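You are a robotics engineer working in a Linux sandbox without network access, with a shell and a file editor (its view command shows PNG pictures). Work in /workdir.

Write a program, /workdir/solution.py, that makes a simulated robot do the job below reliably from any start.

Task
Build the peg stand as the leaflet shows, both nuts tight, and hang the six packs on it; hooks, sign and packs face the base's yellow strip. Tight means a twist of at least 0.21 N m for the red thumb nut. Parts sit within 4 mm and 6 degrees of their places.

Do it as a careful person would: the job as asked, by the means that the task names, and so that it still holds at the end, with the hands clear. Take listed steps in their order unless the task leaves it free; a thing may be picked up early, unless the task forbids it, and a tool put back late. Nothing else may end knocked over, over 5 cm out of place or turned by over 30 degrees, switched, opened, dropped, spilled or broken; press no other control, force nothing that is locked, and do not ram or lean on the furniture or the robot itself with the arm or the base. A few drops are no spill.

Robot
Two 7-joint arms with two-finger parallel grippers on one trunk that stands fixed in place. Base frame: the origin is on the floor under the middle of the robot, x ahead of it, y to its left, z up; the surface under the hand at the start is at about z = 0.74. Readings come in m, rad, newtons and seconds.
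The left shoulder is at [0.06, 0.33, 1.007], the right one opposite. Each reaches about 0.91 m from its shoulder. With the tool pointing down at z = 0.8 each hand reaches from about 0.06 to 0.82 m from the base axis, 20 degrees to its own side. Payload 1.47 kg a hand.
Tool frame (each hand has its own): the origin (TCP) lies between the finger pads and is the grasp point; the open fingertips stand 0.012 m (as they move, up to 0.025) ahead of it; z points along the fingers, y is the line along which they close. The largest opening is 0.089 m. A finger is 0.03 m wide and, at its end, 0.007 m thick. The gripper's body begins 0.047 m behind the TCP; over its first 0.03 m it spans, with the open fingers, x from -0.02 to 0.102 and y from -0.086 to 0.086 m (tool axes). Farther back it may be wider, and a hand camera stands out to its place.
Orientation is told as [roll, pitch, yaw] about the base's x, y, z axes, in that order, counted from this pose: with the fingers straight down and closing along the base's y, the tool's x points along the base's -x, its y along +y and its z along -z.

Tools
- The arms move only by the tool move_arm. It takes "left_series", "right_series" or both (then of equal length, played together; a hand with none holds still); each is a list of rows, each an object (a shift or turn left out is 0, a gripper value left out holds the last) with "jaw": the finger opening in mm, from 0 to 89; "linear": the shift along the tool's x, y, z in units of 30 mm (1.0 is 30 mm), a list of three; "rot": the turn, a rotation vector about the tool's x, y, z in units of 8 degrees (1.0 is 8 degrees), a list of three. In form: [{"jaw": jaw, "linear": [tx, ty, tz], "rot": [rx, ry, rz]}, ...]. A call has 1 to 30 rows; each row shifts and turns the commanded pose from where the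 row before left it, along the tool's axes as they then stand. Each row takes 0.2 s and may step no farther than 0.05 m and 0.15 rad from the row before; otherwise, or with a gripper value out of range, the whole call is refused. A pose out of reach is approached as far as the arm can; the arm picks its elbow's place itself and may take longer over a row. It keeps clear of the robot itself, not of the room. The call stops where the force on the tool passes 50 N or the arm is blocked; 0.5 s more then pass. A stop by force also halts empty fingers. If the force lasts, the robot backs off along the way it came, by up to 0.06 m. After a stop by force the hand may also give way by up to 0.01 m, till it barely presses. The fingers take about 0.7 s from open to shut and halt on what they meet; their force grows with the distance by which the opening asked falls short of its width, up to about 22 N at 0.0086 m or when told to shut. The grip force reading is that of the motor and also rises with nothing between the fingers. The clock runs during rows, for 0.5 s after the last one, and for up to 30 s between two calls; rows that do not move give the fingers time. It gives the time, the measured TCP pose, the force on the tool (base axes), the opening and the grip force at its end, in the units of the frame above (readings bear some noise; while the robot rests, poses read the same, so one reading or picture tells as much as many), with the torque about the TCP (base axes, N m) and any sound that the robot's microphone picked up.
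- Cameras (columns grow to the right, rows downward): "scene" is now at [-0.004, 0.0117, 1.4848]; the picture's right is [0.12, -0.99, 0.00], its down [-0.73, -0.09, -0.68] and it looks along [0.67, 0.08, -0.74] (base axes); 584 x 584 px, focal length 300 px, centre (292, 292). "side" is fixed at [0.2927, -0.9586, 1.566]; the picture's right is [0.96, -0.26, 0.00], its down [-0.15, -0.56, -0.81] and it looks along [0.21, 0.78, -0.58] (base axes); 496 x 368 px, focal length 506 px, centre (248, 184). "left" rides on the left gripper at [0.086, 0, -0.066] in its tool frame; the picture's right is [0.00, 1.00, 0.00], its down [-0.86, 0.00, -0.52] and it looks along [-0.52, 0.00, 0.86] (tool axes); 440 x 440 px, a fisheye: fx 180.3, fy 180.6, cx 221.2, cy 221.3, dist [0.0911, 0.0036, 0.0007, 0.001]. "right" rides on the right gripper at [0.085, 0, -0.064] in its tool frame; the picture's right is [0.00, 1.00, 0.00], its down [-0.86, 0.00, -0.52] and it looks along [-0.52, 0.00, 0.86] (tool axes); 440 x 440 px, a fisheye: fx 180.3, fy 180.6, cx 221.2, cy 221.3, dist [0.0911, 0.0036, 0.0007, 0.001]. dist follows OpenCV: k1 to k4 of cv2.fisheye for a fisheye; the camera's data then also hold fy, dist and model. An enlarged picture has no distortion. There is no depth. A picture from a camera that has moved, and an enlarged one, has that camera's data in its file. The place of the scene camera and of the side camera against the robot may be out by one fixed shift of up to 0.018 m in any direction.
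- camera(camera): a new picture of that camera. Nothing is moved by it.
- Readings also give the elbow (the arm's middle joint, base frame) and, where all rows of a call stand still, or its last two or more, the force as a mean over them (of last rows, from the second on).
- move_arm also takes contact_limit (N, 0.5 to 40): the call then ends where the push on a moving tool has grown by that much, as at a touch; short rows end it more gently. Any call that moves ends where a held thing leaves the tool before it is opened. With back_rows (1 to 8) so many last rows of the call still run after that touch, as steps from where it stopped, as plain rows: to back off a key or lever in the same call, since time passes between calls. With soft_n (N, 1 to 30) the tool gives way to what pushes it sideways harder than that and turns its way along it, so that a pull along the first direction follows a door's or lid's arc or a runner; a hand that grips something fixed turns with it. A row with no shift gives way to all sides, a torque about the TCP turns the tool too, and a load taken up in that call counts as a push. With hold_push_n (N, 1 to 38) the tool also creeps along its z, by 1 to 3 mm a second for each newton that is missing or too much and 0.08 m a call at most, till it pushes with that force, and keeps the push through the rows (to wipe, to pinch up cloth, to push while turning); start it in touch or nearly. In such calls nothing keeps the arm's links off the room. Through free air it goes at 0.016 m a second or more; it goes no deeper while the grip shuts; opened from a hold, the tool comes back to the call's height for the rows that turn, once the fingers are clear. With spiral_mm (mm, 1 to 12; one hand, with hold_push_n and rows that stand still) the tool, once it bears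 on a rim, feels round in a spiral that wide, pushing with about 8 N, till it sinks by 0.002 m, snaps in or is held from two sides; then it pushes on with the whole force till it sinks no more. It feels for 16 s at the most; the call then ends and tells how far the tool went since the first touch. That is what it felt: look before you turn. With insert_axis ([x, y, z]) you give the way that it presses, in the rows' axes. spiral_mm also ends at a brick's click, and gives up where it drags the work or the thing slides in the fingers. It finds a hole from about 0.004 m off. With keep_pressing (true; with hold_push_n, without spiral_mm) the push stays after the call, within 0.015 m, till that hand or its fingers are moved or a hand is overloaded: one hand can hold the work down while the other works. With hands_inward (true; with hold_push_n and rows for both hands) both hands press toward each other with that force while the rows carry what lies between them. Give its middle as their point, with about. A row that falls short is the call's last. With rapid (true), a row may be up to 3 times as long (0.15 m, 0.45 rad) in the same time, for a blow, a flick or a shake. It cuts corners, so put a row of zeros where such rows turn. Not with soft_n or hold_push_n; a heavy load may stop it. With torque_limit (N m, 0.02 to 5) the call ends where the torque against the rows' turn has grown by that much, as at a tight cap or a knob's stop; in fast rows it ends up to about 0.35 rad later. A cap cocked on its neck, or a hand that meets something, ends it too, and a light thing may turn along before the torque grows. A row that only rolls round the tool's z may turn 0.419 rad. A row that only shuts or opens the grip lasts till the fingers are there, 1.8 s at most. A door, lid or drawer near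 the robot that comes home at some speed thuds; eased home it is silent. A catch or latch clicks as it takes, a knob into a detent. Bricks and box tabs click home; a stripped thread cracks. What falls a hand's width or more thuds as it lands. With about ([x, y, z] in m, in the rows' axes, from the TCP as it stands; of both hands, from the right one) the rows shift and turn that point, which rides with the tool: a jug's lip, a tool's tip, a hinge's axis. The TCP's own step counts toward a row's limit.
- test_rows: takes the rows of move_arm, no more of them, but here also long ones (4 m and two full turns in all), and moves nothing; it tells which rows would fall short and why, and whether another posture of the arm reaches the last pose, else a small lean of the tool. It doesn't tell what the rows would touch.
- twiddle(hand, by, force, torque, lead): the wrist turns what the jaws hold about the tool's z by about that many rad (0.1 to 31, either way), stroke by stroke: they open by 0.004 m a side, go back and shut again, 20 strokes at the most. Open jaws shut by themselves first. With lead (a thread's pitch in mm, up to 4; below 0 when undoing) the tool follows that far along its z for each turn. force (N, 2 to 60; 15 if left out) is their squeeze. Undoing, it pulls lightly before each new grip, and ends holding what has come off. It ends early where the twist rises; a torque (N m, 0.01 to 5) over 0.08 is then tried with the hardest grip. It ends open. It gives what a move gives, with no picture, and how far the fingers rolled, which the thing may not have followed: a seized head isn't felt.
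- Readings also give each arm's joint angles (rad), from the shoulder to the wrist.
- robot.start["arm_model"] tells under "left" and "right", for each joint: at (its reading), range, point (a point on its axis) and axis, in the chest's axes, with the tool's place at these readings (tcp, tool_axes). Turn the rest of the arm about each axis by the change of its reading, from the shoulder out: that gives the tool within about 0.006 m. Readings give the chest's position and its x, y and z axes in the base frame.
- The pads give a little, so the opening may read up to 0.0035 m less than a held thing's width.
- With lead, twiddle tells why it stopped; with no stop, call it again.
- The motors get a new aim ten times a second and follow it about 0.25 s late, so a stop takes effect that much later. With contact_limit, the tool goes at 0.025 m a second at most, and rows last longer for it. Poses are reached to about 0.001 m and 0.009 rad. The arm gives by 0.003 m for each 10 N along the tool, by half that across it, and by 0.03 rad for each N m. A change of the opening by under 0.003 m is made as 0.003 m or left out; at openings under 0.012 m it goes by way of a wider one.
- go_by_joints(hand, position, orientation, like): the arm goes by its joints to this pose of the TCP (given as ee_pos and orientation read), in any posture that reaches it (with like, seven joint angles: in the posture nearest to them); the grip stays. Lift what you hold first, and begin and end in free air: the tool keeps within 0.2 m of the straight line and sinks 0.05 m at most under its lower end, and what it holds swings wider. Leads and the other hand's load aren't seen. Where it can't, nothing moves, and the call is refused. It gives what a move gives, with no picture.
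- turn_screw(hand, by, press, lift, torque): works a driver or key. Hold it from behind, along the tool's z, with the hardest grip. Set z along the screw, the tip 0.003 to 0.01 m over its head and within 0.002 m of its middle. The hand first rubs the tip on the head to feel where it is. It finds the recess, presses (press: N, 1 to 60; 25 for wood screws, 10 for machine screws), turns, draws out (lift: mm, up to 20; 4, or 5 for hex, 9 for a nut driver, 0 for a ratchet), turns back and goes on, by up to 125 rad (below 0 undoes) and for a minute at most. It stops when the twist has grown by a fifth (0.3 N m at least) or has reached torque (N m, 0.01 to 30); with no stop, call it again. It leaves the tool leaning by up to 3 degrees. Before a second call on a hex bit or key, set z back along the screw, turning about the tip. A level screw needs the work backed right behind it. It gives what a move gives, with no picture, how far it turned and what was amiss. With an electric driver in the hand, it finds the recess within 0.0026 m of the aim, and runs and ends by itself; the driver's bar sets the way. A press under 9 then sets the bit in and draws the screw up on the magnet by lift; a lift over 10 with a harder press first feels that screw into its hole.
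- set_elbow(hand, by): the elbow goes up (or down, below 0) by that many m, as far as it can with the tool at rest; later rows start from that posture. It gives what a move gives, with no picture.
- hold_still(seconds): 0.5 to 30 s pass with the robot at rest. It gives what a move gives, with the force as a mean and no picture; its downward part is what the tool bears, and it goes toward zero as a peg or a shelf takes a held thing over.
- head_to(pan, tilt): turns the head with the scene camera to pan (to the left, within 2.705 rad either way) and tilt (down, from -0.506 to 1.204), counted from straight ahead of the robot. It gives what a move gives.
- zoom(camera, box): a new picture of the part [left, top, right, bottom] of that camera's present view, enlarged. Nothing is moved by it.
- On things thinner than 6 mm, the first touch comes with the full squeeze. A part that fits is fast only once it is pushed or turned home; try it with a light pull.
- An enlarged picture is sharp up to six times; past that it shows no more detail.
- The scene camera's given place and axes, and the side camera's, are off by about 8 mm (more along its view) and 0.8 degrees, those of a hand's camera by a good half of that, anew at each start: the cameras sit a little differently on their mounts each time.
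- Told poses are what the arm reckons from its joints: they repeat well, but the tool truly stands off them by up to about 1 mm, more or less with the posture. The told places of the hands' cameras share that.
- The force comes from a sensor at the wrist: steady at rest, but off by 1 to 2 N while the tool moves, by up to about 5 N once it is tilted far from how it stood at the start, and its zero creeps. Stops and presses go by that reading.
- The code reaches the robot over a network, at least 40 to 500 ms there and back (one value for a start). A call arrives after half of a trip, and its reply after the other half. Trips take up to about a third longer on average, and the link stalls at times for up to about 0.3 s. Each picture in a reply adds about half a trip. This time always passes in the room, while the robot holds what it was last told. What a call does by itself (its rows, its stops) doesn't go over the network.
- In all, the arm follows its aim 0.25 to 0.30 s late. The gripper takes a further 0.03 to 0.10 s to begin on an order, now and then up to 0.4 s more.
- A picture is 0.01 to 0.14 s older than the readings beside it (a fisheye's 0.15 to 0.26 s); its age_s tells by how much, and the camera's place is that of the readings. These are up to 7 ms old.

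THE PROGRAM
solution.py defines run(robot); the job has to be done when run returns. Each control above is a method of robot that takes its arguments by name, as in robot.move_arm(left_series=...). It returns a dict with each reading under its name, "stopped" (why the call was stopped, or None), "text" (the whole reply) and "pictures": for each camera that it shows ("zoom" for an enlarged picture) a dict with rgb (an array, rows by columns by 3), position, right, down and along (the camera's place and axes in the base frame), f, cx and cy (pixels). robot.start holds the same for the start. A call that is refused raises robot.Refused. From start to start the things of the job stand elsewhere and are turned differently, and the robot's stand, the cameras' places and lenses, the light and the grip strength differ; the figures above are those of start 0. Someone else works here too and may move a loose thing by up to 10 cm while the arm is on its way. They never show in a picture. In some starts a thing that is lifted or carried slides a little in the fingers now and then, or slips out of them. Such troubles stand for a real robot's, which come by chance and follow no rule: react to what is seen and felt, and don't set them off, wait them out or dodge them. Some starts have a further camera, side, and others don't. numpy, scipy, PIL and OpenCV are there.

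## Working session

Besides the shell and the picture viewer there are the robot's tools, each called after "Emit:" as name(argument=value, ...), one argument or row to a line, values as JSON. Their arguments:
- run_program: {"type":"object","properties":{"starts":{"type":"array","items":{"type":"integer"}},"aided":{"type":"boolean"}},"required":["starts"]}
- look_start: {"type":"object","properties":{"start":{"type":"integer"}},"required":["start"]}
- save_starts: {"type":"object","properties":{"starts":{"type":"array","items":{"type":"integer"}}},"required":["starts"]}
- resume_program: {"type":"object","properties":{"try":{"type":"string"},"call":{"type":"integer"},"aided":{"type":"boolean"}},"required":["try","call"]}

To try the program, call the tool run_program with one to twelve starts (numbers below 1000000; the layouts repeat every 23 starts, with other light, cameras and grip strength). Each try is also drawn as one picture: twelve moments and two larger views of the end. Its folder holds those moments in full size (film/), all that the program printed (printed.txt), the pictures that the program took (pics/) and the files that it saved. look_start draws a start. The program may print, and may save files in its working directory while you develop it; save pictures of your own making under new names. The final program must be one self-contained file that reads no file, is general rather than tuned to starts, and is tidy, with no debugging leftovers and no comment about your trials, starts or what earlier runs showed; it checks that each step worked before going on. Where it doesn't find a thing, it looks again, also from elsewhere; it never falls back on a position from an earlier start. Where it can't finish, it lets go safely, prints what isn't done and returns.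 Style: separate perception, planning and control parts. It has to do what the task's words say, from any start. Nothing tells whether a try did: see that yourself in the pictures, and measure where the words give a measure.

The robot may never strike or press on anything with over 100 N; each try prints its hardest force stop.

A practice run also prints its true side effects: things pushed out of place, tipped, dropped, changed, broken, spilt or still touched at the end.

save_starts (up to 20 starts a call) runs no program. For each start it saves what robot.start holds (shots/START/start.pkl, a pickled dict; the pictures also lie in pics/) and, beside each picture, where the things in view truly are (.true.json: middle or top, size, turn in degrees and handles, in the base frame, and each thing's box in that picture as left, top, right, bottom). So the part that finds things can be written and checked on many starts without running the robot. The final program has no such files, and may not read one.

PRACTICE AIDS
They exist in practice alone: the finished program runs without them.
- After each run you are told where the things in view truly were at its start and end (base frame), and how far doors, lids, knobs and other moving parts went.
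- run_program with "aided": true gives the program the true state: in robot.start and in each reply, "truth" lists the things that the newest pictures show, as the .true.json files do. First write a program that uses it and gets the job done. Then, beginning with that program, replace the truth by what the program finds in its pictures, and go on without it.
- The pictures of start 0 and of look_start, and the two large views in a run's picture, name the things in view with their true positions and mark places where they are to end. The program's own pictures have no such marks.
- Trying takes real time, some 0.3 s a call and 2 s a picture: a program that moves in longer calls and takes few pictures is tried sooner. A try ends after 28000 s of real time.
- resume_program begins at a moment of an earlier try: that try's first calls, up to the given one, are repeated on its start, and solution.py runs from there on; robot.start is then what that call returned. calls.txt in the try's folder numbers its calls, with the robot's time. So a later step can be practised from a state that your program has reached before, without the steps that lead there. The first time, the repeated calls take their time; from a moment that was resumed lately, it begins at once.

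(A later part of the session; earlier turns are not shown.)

```bash
cd /workdir && cat src/a_geometry.py src/b_parts.py
```

```text
"""Builds the peg stand from its leaflet and hangs the six packs on it.

Layout: geometry and part models, perception, planning, control, and the job itself.
Part frames: x to the right as seen from the front, y to the back, z up.
"""
import collections
import contextlib
import functools
import itertools
import math

import cv2
import numpy as np
from scipy.spatial.transform import Rotation

# ---------------------------------------------------------------------------
# Geometry
# ---------------------------------------------------------------------------

MM = 0.001
DEG = math.pi / 180
EX, EY, EZ = np.eye(3)
FINGERS_DOWN = np.diag([-1.0, 1.0, -1.0])


def unit(v):
    return np.asarray(v, float) / np.linalg.norm(v)


def turn(rotvec):
    return Rotation.from_rotvec(rotvec).as_matrix()


def rotvec(matrix):
    return Rotation.from_matrix(matrix[:3, :3]).as_rotvec()


def frame(position=(0, 0, 0), axes=None):
    pose = np.eye(4)
    pose[:3, 3] = position
    if axes is not None:
        pose[:3, :3] = axes
    return pose


def flat(x, y, z, yaw=0.0):
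    return frame((x, y, z), turn(yaw * EZ))


def mm(x=0.0, y=0.0, z=0.0):
    return frame((x * MM, y * MM, z * MM))


def spin(axis, angle):
    return frame(axes=turn(np.asarray(axis, float) * angle))


def inverse(pose):
    return frame(-pose[:3, :3].T @ pose[:3, 3], pose[:3, :3].T)


def apply(pose, points):
    return np.asarray(points, float) @ pose[:3, :3].T + pose[:3, 3]


def moved(poses, offset):
    """The poses shifted by an offset in base axes."""
    poses = np.array(poses)
    poses[..., :3, 3] += offset
    return poses


def raised(pose, height):
    return moved(pose, height * EZ)


def nudged(pose, twist):
    """The pose shifted and turned by a twist in its own axes; or many poses, by as many twists."""
    steps = np.zeros((*twist.shape[:-1], 4, 4))
    steps[..., :3, :3] = turn(twist[..., 3:].reshape(-1, 3)).reshape(steps[..., :3, :3].shape)
    steps[..., :3, 3], steps[..., 3, 3] = twist[..., :3], 1
    return pose @ steps


def twist_between(a, b):
    step = inverse(a) @ b
    return np.r_[step[:3, 3], rotvec(step)]


def gap(a, b):
    """Distance and angle between two poses."""
    twist = twist_between(a, b)
    return np.linalg.norm(twist[:3]), np.linalg.norm(twist[3:])


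def blend(a, b, share):
    return frame(a[:3, 3] + share * (b[:3, 3] - a[:3, 3]),
                 a[:3, :3] @ turn(share * twist_between(a, b)[3:]))


def yaw_of(pose):
    return math.atan2(pose[1, 0], pose[0, 0])


def lean_of(pose):
    return math.acos(np.clip(pose[2, 2], -1, 1))


def wrap(angle):
    return (angle + math.pi) % (2 * math.pi) - math.pi


def separation(poses, boxes, bodies, far=0.03):
    """For each pose, how far the boxes that it carries stay from the bodies (at most `far`)."""
    poses = np.reshape(poses, (-1, 4, 4))
    least = np.full(len(poses), far)
    if not bodies:
        return least
    axes_b = np.concatenate([np.broadcast_to(b.pose[:3, :3], (len(b.shape.solids), 3, 3)) for b in bodies])
    centre_b = np.concatenate([apply(b.pose, b.shape.solids.mean(1)) for b in bodies])
    half_b = np.concatenate([np.ptp(b.shape.solids, axis=1) / 2 for b in bodies])
    extent_b = np.einsum('mij,mj->mi', np.abs(axes_b), half_b)
    half_a = np.ptp(boxes, axis=1) / 2
    for first in range(0, len(poses), 500):
        axes_a = poses[first:first + 500, :3, :3]
        centre_a = np.einsum('pij,kj->pki', axes_a, boxes.mean(1)) + poses[first:first + 500, None, :3, 3]
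        extent_a = np.einsum('pij,kj->pki', np.abs(axes_a), half_a) + far
        near = np.flatnonzero(np.all((centre_b - extent_b < (centre_a + extent_a).max((0, 1)))
                                     & (centre_b + extent_b > (centre_a - extent_a).min((0, 1))), 1))
        p, k, m = np.nonzero(np.all(np.abs(centre_a[:, :, None] - centre_b[near])
                                    < extent_a[:, :, None] + extent_b[near], -1))
        m = near[m]
        between = np.einsum('nij,ni->nj', axes_a[p], centre_b[m] - centre_a[p, k])
        sides_b = np.einsum('nij,nik->nkj', axes_a[p], axes_b[m])
        crossed = np.cross(np.eye(3)[:, None], sides_b[:, None]).reshape(-1, 9, 3)
        lines = np.concatenate([np.broadcast_to(np.eye(3), sides_b.shape), sides_b, crossed], 1)
        length = np.linalg.norm(lines, axis=2)
        apart = (np.abs(lines @ between[..., None]) - np.abs(lines) @ half_a[k, :, None]
                 - np.abs(lines @ sides_b.swapaxes(1, 2)) @ half_b[m, :, None])[..., 0]
        np.minimum.at(least, first + p, np.where(length > 0.01, apart / (length + 1e-9), -1.0).max(1))
    return least


Mark = collections.namedtuple('Mark', 'colour point weight face other_face')


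class Shape:
    """A thing's solid boxes, points on its edges and coloured marks. Given in mm, kept in m."""

    def __init__(self, kind, colour=None, folds=1, pitch=2.0, settling=0.0):
        self.kind, self.colour, self.folds, self.pitch, self.settling = kind, colour, folds, pitch, settling * DEG
        self.points = np.zeros((0, 3))
        self.tangents = np.zeros((0, 3))
        self.radii = np.zeros(0)
        self.solids = np.zeros((0, 2, 3))
        self.marks = []
        self.rests, self.rockings, self.grips = [np.eye(4)], [], []

    def middle(self):
        return (self.solids[:, 0].min(0) + self.solids[:, 1].max(0)) / 2

    def radius(self):
        return np.linalg.norm(self.solids[:, 1].max(0) - self.middle)

    def corners(self):
        picks = np.array(list(itertools.product((0, 1), repeat=3)))
        return self.solids[:, picks, range(3)].reshape(-1, 3)

    def _add(self, points, tangents, radii=0.0):
        self.points = np.vstack([self.points, points * MM])
        self.tangents = np.vstack([self.tangents, np.broadcast_to(tangents, points.shape)])
        self.radii = np.r_[self.radii, np.broadcast_to(radii, len(points)) * MM]

    def line(self, a, b, radius=0.0):
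        a, b = np.array(a, float), np.array(b, float)
        length = np.linalg.norm(b - a)
        if length > 4.3:
            count = int(np.clip(length / self.pitch + 0.3, 2, 40))
            along = np.linspace(1.2 / length, 1 - 1.2 / length, count)
            self._add(a + along[:, None] * (b - a), unit(b - a), radius)

    def rectangle(self, xs, ys, z):
        corners = [(xs[i], ys[j], z) for i, j in ((0, 0), (1, 0), (1, 1), (0, 1), (0, 0))]
        for a, b in zip(corners, corners[1:]):
            self.line(a, b)

    def rod(self, a, b, radius):
        for side in (-radius, radius):
            self.line(a, b, side)

    def circle(self, centre, axis, radius, count=24):
        u = unit(np.cross(axis, EX if abs(axis[0]) < 0.9 else EY))
        v = np.cross(unit(axis), u)
        angle = np.arange(count)[:, None] * 2 * math.pi / count
        self._add(centre + radius * (np.cos(angle) * u + np.sin(angle) * v),
                  np.cos(angle) * v - np.sin(angle) * u)

    def solid(self, xs, ys, zs):
        self.solids = np.vstack([self.solids, [np.sort([xs, ys, zs]).T * MM]])

    def box(self, xs, ys, zs, foot=True):
        self.solid(xs, ys, zs)
        self.edges(xs, ys, zs, foot)

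    def edges(self, xs, ys, zs, foot=True):
        for z in zs if foot else zs[1:]:
            self.rectangle(xs, ys, z)
        for x, y in itertools.product(xs, ys):
            self.line((x, y, zs[0]), (x, y, zs[1]))

    def mark(self, colour, points, weight=1.0, face=(0, 0, 0), other_face=(0, 0, 0)):
        """Points that show a colour (or, with a negative weight, do not).

        With faces given they count only where just one of the two is turned to the camera.
        """
        points = np.reshape(list(points), (-1, 3))
        self.marks += [Mark(colour, p * MM, weight / len(points), face, other_face) for p in points]

    def paint(self, colour, xs, ys, zs, weight=1.0, halo=4.0):
        """Marks a box as coloured, and the space just beyond its silhouette as not."""
        spans = np.array([xs, ys, zs], float)
        inner = [np.linspace(a + 2, b - 2, int(np.clip((b - a) / 20 + 1.5, 2, 6))) if b - a > 6
                 else [(a + b) / 2] for a, b in spans]
        self.mark(colour, itertools.product(*inner), weight)
        for i, j in itertools.combinations(range(3), 2) if halo else ():
            for a, b in itertools.product((-1, 1), repeat=2):
                places = list(inner)
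                places[i], places[j] = [spans[i, max(a, 0)] + a * halo], [spans[j, max(b, 0)] + b * halo]
                self.mark(colour, itertools.product(*places), -weight * len(inner[3 - i - j]) / 20,
                          a * np.eye(3)[i], b * np.eye(3)[j])

    def lying(self, *turns):
        """Its poses when it lies turned like this on a level surface, over the origin."""
        return [moved(pose, -np.r_[apply(pose, self.middle)[:2], apply(pose, self.corners())[:, 2].min()])
                for pose in turns]

    def include(self, other, offset):
        """Adds another shape at an offset (m)."""
        self.points = np.vstack([self.points, other.points + offset])
        self.tangents = np.vstack([self.tangents, other.tangents])
        self.radii = np.r_[self.radii, other.radii]
        self.solids = np.vstack([self.solids, other.solids + offset])
        self.marks += [mark._replace(point=mark.point + offset) for mark in other.marks]

    def levelled(self, pose):
        """The pose tipped about the middle into one of the rests, if it is within the settling angle of it."""
        for rest in self.rests:
            up = pose[:3, :3] @ rest[2, :3]
            if (angle := math.acos(np.clip(up[2], -1, 1))) < self.settling:
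                tip = turn(np.cross(up, EZ) / np.sinc(angle / math.pi))
                return frame(apply(pose, self.middle), tip @ pose[:3, :3]) @ frame(-self.middle)
        return pose

    def twins(self, pose):
        """The poses in which it looks the same as in this one."""
        if self.kind == 'bar' and pose[2, 2] < 0:
            pose = pose @ frame(self.middle) @ spin(EX, math.pi) @ frame(-self.middle)
        if self.folds > 4 and abs(pose[2, 2]) < 0.99:
            pose = pose @ spin(EZ, math.atan2(pose[2, 1], pose[2, 0]))
        return np.array([pose @ spin(EZ, 2 * math.pi * k / self.folds) for k in range(self.folds)])


class Body:
    """A shape at a pose in the base frame.

    `slot` is its place in the stand once it is mounted; it has `strayed` if it was dropped or pushed from its pose.
    """

    def __init__(self, shape, pose=None):
        self.shape, self.kind, self.pose, self.slot, self.strayed = shape, shape.kind, pose, None, False

    def at(self, pose):
        return Body(self.shape, pose)

    @property
    def position(self):
        return self.pose[:3, 3]

    @property
    def middle(self):
        return apply(self.pose, self.shape.middle)

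    @property
    def corners(self):
        return apply(self.pose, self.shape.corners())

    def clearance(self, bodies, far=0.03):
        return separation(self.pose, self.shape.solids, bodies, far)[0]


# ---------------------------------------------------------------------------
# Models of the parts, the fixtures and the hand (mm)
# ---------------------------------------------------------------------------

TABLE_Z = 0.74
UP = np.eye(4)
COLOURS = ('green', 'pink', 'blue')
STUD_X, HOOK_X, PACK_Y = (-130, 130), (-80, 0, 80), (-27, -51.7)
FRAME_Y, SOCKET_FLOOR, POST_TOP, BAR_TOP, RAIL_TOP, STUD_TIP = 40, 10, 155, 171, 179, 191
PACK_HOLE, ROD_Z = 94, -14
TRAY_PLACES = list(itertools.product((-45, 45), (-65, 0, 65)))


def fingertip(opening):
    """How far the fingertips stand ahead of the TCP (mm) at an opening (mm)."""
    return math.sqrt(52 ** 2 - (opening / 2 - 10) ** 2) - 26.8


@functools.lru_cache(None)
def hand_shape(opening, pad=0.0, whole=True):
    """The gripper in its tool frame, grown by `pad` except round the fingers; fingers alone unless `whole`."""
    shape, inner, tip = Shape('hand'), opening / 2, fingertip(opening)
    for side in (-1, 1):
        shape.solid((-15, 15), (side * inner, side * (inner + 7)), (tip - 10, tip))
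        shape.solid((-15, 15), (side * inner, side * (inner + 14)), (tip - 40, tip - 10))
        shape.solid((-15, 15), (side * (inner + 3), side * (inner + 18)), (tip - 55, tip - 40))
        shape.solid((-8, 8), (side * (inner + 10), side * (inner + 32 + pad)), (-47, tip - 45))
        shape.solid((-8, 8), (side * 20, side * (min(inner + 50, 88) + pad)), (-80, tip - 58))
    body = (((-24, 24), 52, (-80, -47)), ((-38, 38), 52, (-150, -80)), ((-58, -30), 20, (-140, -85)),
            ((-46, 46), 46, (-290, -150)), ((38, 80), 8, (-130, -85)), ((75, 110), 14, (-98, -62)))
    for xs, y, zs in body if whole else body[:1]:
        shape.solid((xs[0] - pad, xs[1] + pad), (-y - pad, y + pad), (zs[0] - pad, zs[1] + pad))
    return shape


def block(kind, xs, ys, zs):
    shape = Shape(kind)
    shape.solid(xs, ys, zs)
    return shape


Grip = collections.namedtuple('Grip', 'pose width opening squeeze cost firm')


def add_grips(shape, point, across, width, gap, pitches, overlaps, offsets=(0,), toward=-EZ, give=None, cost=0.0,
              firm=True):
    """Grips that close along `across` on a point, the fingers pitched about that line (mm, degrees).

    The fingertips pass the point by an overlap, and the pads' middles lie beside it by an offset. A soft
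    thing is squeezed only by `give`. Only a firm grip is good enough to mount the part with.
    """
    for side, pitch, overlap, offset in itertools.product((1, -1), pitches, overlaps, offsets):
        z = turn(across * pitch * DEG) @ toward
        x = np.cross(across, z)
        position = point - z * (fingertip(width) - overlap) + x * offset
        pose = frame(position * MM, np.column_stack([side * x, side * across, z]))
        if separation(pose, hand_shape(width + 1).solids, [Body(shape, UP)])[0] > -0.2 * MM:
            weakness = abs(offset) / 20 + (max(overlaps) - overlap) / 12
            shape.grips.append(Grip(pose, width, width + 2 * gap, width - give if give else 0.0, cost + weakness, firm))


def both_ways(*angles):
    return sorted({side * angle for angle in angles for side in (-1, 1)})


def base_shape():
    shape = Shape('base', 'black')
    shape.box((-150, 150), (-70, 70), (0, SOCKET_FLOOR), foot=False)
    shape.rectangle((-130, 130), (-64, -46), 10.5)
    for x in STUD_X:
        shape.box((x - 12.1, x + 12.1), (FRAME_Y - 12.1, FRAME_Y + 12.1), (SOCKET_FLOOR, 44), foot=False)
        shape.rectangle((x - 8.35, x + 8.35), (FRAME_Y - 8.35, FRAME_Y + 8.35), 44)
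    shape.paint('black', (-150, 150), (-70, 70), (5, 10))
    shape.mark('yellow', itertools.product((-124, -105, -90, 90, 105, 124), (-55,), (10,)), 1.2)
    for x, across in itertools.product(STUD_X, (EX, EY)):
        add_grips(shape, (x, FRAME_Y, 32), across, 24.2, 9, range(-45, 46, 15), (12,))
    return shape


def post_shape():
    shape = Shape('post', 'white', folds=4, settling=2)
    shape.box((-8, 8), (-8, 8), (0, 145))
    shape.rod((0, 0, 145), (0, 0, 180), 2.9)
    shape.solid((-2.2, 2.2), (-2.2, 2.2), (145, 181))
    shape.paint('white', (-8, 8), (-8, 8), (0, 145))
    shape.rests = shape.lying(UP, spin(EY, 90 * DEG))
    add_grips(shape, (0, 0, 128), EY, 16.1, 11, range(0, 51, 10), (12,))
    for z in (128, 100, 70, 35):
        add_grips(shape, (0, 0, z), EY, 16.1, 4, (45, 58, 74, 90, 110), (5, 1, -2), cost=0.8 + abs(z - 100) / 100,
                  firm=z > 60)
    return shape


def bar_shape():
    shape = Shape('bar', 'white', folds=2)
    shape.box((-145, 145), (-10, 10), (0, 16))
    for x in STUD_X:
        shape.circle((x, 0, 16), EZ, 3.75)
    for x, side in itertools.product(HOOK_X, (-1, 1)):
        shape.box((x + side * 10.7, x + side * 14.3), (-12.4, 12.4), (0, 15.9))
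    shape.paint('white', (-145, 145), (-10, 10), (0, 16), halo=5)
    shape.mark('white', [(x, 0, 16) for x in STUD_X], -0.3)
    shape.rests = shape.lying(UP, spin(EX, 90 * DEG))
    for pitch, overlap in ((0, 6.3), (10, 3.8), (20, 1.4)):
        add_grips(shape, (0, 0, 8), EY, 24.7, 8, both_ways(pitch), (overlap,), cost=pitch / 25)
    for x, width in ((0, 24.7), (-40, 20.1), (40, 20.1), (-80, 24.7), (80, 24.7), (-112, 20.1), (112, 20.1)):
        add_grips(shape, (x, 0, 8), EY, width, 3.5, both_ways(0, 25), (6, 0), cost=1 + abs(x) / 80, firm=abs(x) < 50)
        add_grips(shape, (x, 0, 8), EZ, 16.1, 4, (0, 180), (6, 0), toward=EY, cost=1 + abs(x) / 80, firm=False)
    return shape


def sign_shape():
    shape = Shape('sign', 'yellow')
    shape.box((-145, 145), (-10, 10), (4, 8))
    shape.box((-85, 85), (-1.5, 1.5), (8, 53), foot=False)
    for side in (-1, 1):
        shape.circle((side * 130, 0, 8), EZ, 3.85)
        shape.box((side * 115, side * 145), (-10, 10), (0, 4))
    shape.paint('yellow', (-145, 145), (-10, 10), (3, 8))
    shape.paint('yellow', (-85, 85), (-1.5, 1.5), (44, 53), 0.6)
    tag = list(itertools.product((44, 58, 72), (0,), (20, 29, 38)))
    shape.mark('red', [(x, 0, 40) for x in (44, 58, 72)], 0.3, face=-EY)
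    shape.mark('yellow', tag, -0.5, face=-EY)
    shape.mark('yellow', [(-x, y, z) for x, y, z in tag], 0.6, face=EY)
    shape.rests = shape.lying(UP, spin(EX, 100.7 * DEG), spin(EX, -100.7 * DEG))
    shape.rockings = [mm(z=36.5) @ spin(EX, angle * DEG) @ mm(z=-34) for angle in (-18, -10, 10, 18)]
    add_grips(shape, (0, 0, 28), EY, 2.9, 14, range(-30, 31, 10), (12,))
    for x in (-55, 0, 55):
        add_grips(shape, (x, 0, 36), EY, 2.9, 6, both_ways(0, 35), (8,), cost=1 + abs(x) / 80)
        add_grips(shape, (x, 0, 28.5), EZ, 49.1, 4, (0, 180), (1, -2), toward=EY, cost=2, firm=False)
    for side in (-1, 1):
        add_grips(shape, (side * 92, 0, 6), EZ, 3.9, 6, (0, 180), (-3.5,), toward=EY, cost=1.3, firm=False)
        add_grips(shape, (side * 130, 0, 4), EZ, 8.1, 5, both_ways(0, 30, 150) + [180], (6, 0), toward=EY, cost=1,
                  firm=False)
    return shape


def hook_shape():
    shape = Shape('hook', 'steel', pitch=1.5)
    shape.box((-10, 10), (-13, 13), (0, 2), foot=False)
    for side in (-1, 1):
        shape.box((-10, 10), (side * 10.8, side * 13), (-17, 0))
    shape.rod((0, -13, ROD_Z), (0, -63, ROD_Z), 2)
    shape.rod((0, -63, ROD_Z), (0, -73, -9), 2)
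    shape.solid((-1.6, 1.6), (-65, -13), (ROD_Z - 1.6, ROD_Z + 1.6))
    shape.circle((0, -73, -9), (0, -2, 1), 2)
    shape.solid((-1.3, 1.3), (-72.3, -67), (-12.5, -8.5))
    shape.mark('steel', itertools.product((-6, 6), (-12, 12), (-9, 0)))
    shape.mark('steel', [(0, y, ROD_Z) for y in range(-60, -15, 6)])
    shape.rests = shape.lying(*(spin(EY, k * 90 * DEG) for k in range(4)))
    add_grips(shape, (0, 0, -3), EY, 26.4, 8, range(-40, 41, 10), (5,))
    add_grips(shape, (0, 0, -4), EY, 26.4, 3.5, both_ways(0, 30, 55, 72, 90, 115, 140), (6, 1, -3), (0, -9, 9),
              cost=0.8)
    add_grips(shape, (0, 0, -7), EX, 20.1, 3.5, range(-135, 181, 45), (5, -1), cost=1.2, firm=False)
    for y, roll in itertools.product((-33, -55), np.arange(0, 360, 22.5)):
        across, _, toward = turn(roll * DEG * EY).T
        add_grips(shape, (0, y, ROD_Z), across, 3.9, 4, (-45, -25, 0, 25), (3,), toward=toward, cost=2.5, firm=False)
    return shape


def nut_shape():
    shape = Shape('nut', 'red', folds=16, settling=15)
    for z, radius in ((5, 13.85), (16, 13.85), (0, 7), (16, 3.2), (0, 3.2)):
        shape.circle((0, 0, z), EZ, radius, int(10 + 2.2 * radius))
    for a, b in ((9.5, 9.5), (13, 3), (3, 13)):
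        shape.solid((-a, a), (-b, b), (5, 16))
    shape.solid((-4.8, 4.8), (-4.8, 4.8), (0, 5))
    for way in (turn(k * 45 * DEG * EZ) @ EX for k in range(8)):
        shape.mark('red', [11 * way + 7 * EZ])
        shape.mark('rosy', [11 * way + 14 * EZ])
        shape.mark('rosy', [6 * way + 16 * EZ], face=EZ)
        shape.mark('red', [5 * way], -1, face=-EZ)
        shape.mark('red', [16.5 * way + 18 * EZ], -1, way, EZ)
        shape.mark('red', [16.5 * way + 3 * EZ], -1, way, -EZ)
    shape.rests = shape.lying(UP, spin(EY, 90 * DEG), spin(EY, 180 * DEG))
    add_grips(shape, (0, 0, 10.5), EY, 28.1, 7, (0,), (7.5,))
    add_grips(shape, (0, 0, 10.5), EY, 28.1, 6, range(0, 106, 15), (7, 4), (0, -5, 5, -10, 10), cost=0.2, firm=False)
    add_grips(shape, (0, 0, 7.5), EY, 28.1, 6, (120, 135, 150, 180), (4,), (0, -5, 5, -10, 10), cost=0.5, firm=False)
    return shape


def pack_shape(colour):
    shape = Shape('pack', colour, pitch=3, settling=4.5)
    shape.box((-28, 28), (-11, 11), (0, 77))
    shape.edges((-28, 28), (-1.5, 1.5), (77, 108))
    for xs, zs in (((-28, -6), (77, 108)), ((6, 28), (77, 108)), ((-9, 9), (77, 88)), ((-9, 9), (100, 108))):
        shape.solid(xs, (-1.5, 1.5), zs)
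    for y in (-1.5, 1.5):
        shape.circle((0, y, PACK_HOLE), EY, 6, 20)
    shape.paint(colour, (-28, 28), (-1.5, 1.5), (72, 108))
    shape.mark(colour, itertools.product((-20, 0, 20), (-7, 7), (77,)), 0.4)
    for side in (-1, 1):
        shape.mark(colour, itertools.product((side * 28,), (-5, 5), (35, 50, 68)), 0.4, face=side * EX)
    shape.mark('tinted', itertools.product((-23, -15, 15, 23), (-11,), (42, 54, 71)), 0.5, face=-EY)
    shape.mark('tinted', itertools.product((-23, -15, 15, 23), (11,), (42, 54, 71)), -1.2, face=EY)
    shape.rests = shape.lying(UP, *(spin(axis, side * 90 * DEG) for axis in (EX, EY) for side in (-1, 1)))
    add_grips(shape, (0, 0.5, 75), EX, 55.1, 6, (-25, -15, 0, 8, 15, 25, 35), (9,), (0, -4, 4, -8, 8), give=2.5)
    for z in (60, 35):
        add_grips(shape, (0, 0, z), EX, 55.1, 4, both_ways(42, 56, 72, 90, 115), (5, 0, -4), give=2.5, cost=1,
                  firm=False)
    for x, z in ((-16, 60), (16, 60), (-16, 30), (16, 30)):
        add_grips(shape, (x, 0, z), EY, 21.3, 5, [np.sign(x) * pitch for pitch in (15, 42, 56, 72, 90, 115)], (4,),
                  give=2.5, cost=1.2, firm=False)
    return shape


def stud_shape():
    shape = Shape('stud', pitch=0.6)
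    shape.rod((0, 0, 1), (0, 0, STUD_TIP - RAIL_TOP), 2.9)
    shape.solid((-2, 2), (-2, 2), (0, STUD_TIP - RAIL_TOP))
    for angle, (radius, weight) in itertools.product(range(0, 360, 20), ((2.2, -1), (3.7, 1))):
        before, way, after = (turn((angle + step) * DEG * EZ)[:, 0] for step in (-10, 0, 10))
        shape.mark('tinted', [radius * way + z * EZ for z in (3, 5, 7)], weight, before, after)
    return shape


def board_shape():
    shape = Shape('board', 'wood', pitch=4)
    shape.box((-95, 95), (-150, 110), (0, 12), foot=False)
    shape.box((-90, 90), (-10, 10), (12, 43), foot=False)
    for x in (-45, 45):
        shape.box((x - 14.5, x + 14.5), (65.5, 94.5), (12, 34), foot=False)
    shape.paint('wood', (-95, 95), (-150, 110), (0, 12))
    return shape


def tray_shape():
    shape = Shape('tray', 'wood', folds=2, pitch=4)
    shape.solid((-93, 93), (-98, 98), (0, 4))
    for side in (-1, 1):
        shape.box((side * 88, side * 93), (-98, 98), (0, 25), foot=False)
        shape.box((-93, 93), (side * 93, side * 98), (0, 25), foot=False)
        for along in np.linspace(-85, 85, 6):
            for x, y, face in ((side * 91, along, side * EX), (along, side * 96, side * EY)):
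                shape.mark('wood', [(x, y, 19)], 1 / 24)
                shape.mark('wood', [(x, y, 29) + 6 * face], -1 / 24, face, EZ)
                shape.mark('wood', [(x, y, -4) + 6 * face], -1 / 24, face, -EZ)
    shape.mark('goods', [(x + side * 16, y, 90) for x, y in TRAY_PLACES for side in (-1, 1)], 0.6)
    return shape


def leaflet_shape():
    shape = Shape('leaflet', 'white', pitch=8)
    shape.box((-211, 211), (0, 4), (0, 300))
    shape.mark('white', itertools.product((-200, -160, -35, 10, 195), (0,), (12, 45, 80)))
    shape.mark('white', itertools.product((-222, 222), (0,), (15, 45)), -0.5)
    shape.mark('white', itertools.product((-180, -60, 60, 180), (0,), (-12,)), -0.5)
    shape.mark('black', itertools.product((38, 165), (0,), (35, 50)), 0.6)
    shape.mark('yellow', itertools.product((60, 140), (0,), (19, 66)), 0.3)
    shape.rests = [spin(EX, -30 * DEG)]
    return shape


SHAPES = {shape.kind: shape for shape in (
    base_shape(), post_shape(), bar_shape(), sign_shape(), hook_shape(), nut_shape(),
    board_shape(), tray_shape(), leaflet_shape())}
PACKS = {colour: pack_shape(colour) for colour in COLOURS}
PARTS = [*PACKS.values(), *(SHAPES[kind] for kind in ('bar', 'sign', 'post', 'hook', 'nut'))]
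STUD = stud_shape()
TABLE = Body(block('table', (-500, 2000), (-2000, 2000), (-200, 0)), flat(0, 0, TABLE_Z))


class Slot:
    """A part's place in the stand.

    `pose` is given in the base's frame, and `host` is the slot that it is measured from. `entry` is the
    way in, `mouth` the height (mm) at which the part could first touch, and `foci` are the points (mm)
    to look at, all in the slot's frame.
    """

    def __init__(self, name, shape, place, host=None, mouth=0.0, foci=((0, 0, 0),), entry=None):
        self.name, self.shape, self.pose, self.host = name, shape, mm(*place), host
        self.mouth, self.foci = mouth * MM, np.array(foci) * MM
        self.entry = [mm(z=mouth + 10)] if entry is None else entry


def leaflet_steps():
    """The slots in the leaflet's order."""
    sides = ('left', 'right')
    base = Slot('base', SHAPES['base'], (0, 0, 0))
    posts = [Slot(f'{side} post', SHAPES['post'], (x, FRAME_Y, SOCKET_FLOOR), base, 34, [(0, 0, 35)])
             for side, x in zip(sides, STUD_X)]
    bar = Slot('cross bar', SHAPES['bar'], (0, FRAME_Y, POST_TOP), base, STUD_TIP - POST_TOP,
               [(x, 0, 40) for x in STUD_X])
    hooks = [Slot(f'hook for the {colour} packs', SHAPES['hook'], (x, FRAME_Y, BAR_TOP), bar, 17, [(0, -10, 5)])
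             for colour, x in zip(COLOURS, HOOK_X)]
    sign = Slot('sign', SHAPES['sign'], (0, FRAME_Y, BAR_TOP), bar, STUD_TIP - BAR_TOP,
                [(x, 0, 22) for x in STUD_X])
    nuts = [Slot(f'{side} nut', SHAPES['nut'], (x, FRAME_Y, RAIL_TOP), sign, STUD_TIP - RAIL_TOP, [(0, 0, 15)])
            for side, x in zip(sides, STUD_X)]
    packs = []
    for (row, y), (colour, x, hook) in itertools.product(zip(('rear', 'front'), PACK_Y), zip(COLOURS, HOOK_X, hooks)):
        hole_z = ROD_Z - 2.5
        way = ((-95, -30), (-86, -9), (-73, -9), (-63, ROD_Z), (y, ROD_Z))
        packs.append(Slot(f'{row} {colour} pack', PACKS[colour], (x, FRAME_Y + y, BAR_TOP + hole_z - PACK_HOLE), hook,
                          foci=[(0, -55 - y, PACK_HOLE)], entry=[mm(0, a - y, b - hole_z) for a, b in way]))
    return [base, *posts, bar, *hooks, sign, *nuts, *packs]


STEPS = leaflet_steps()
```

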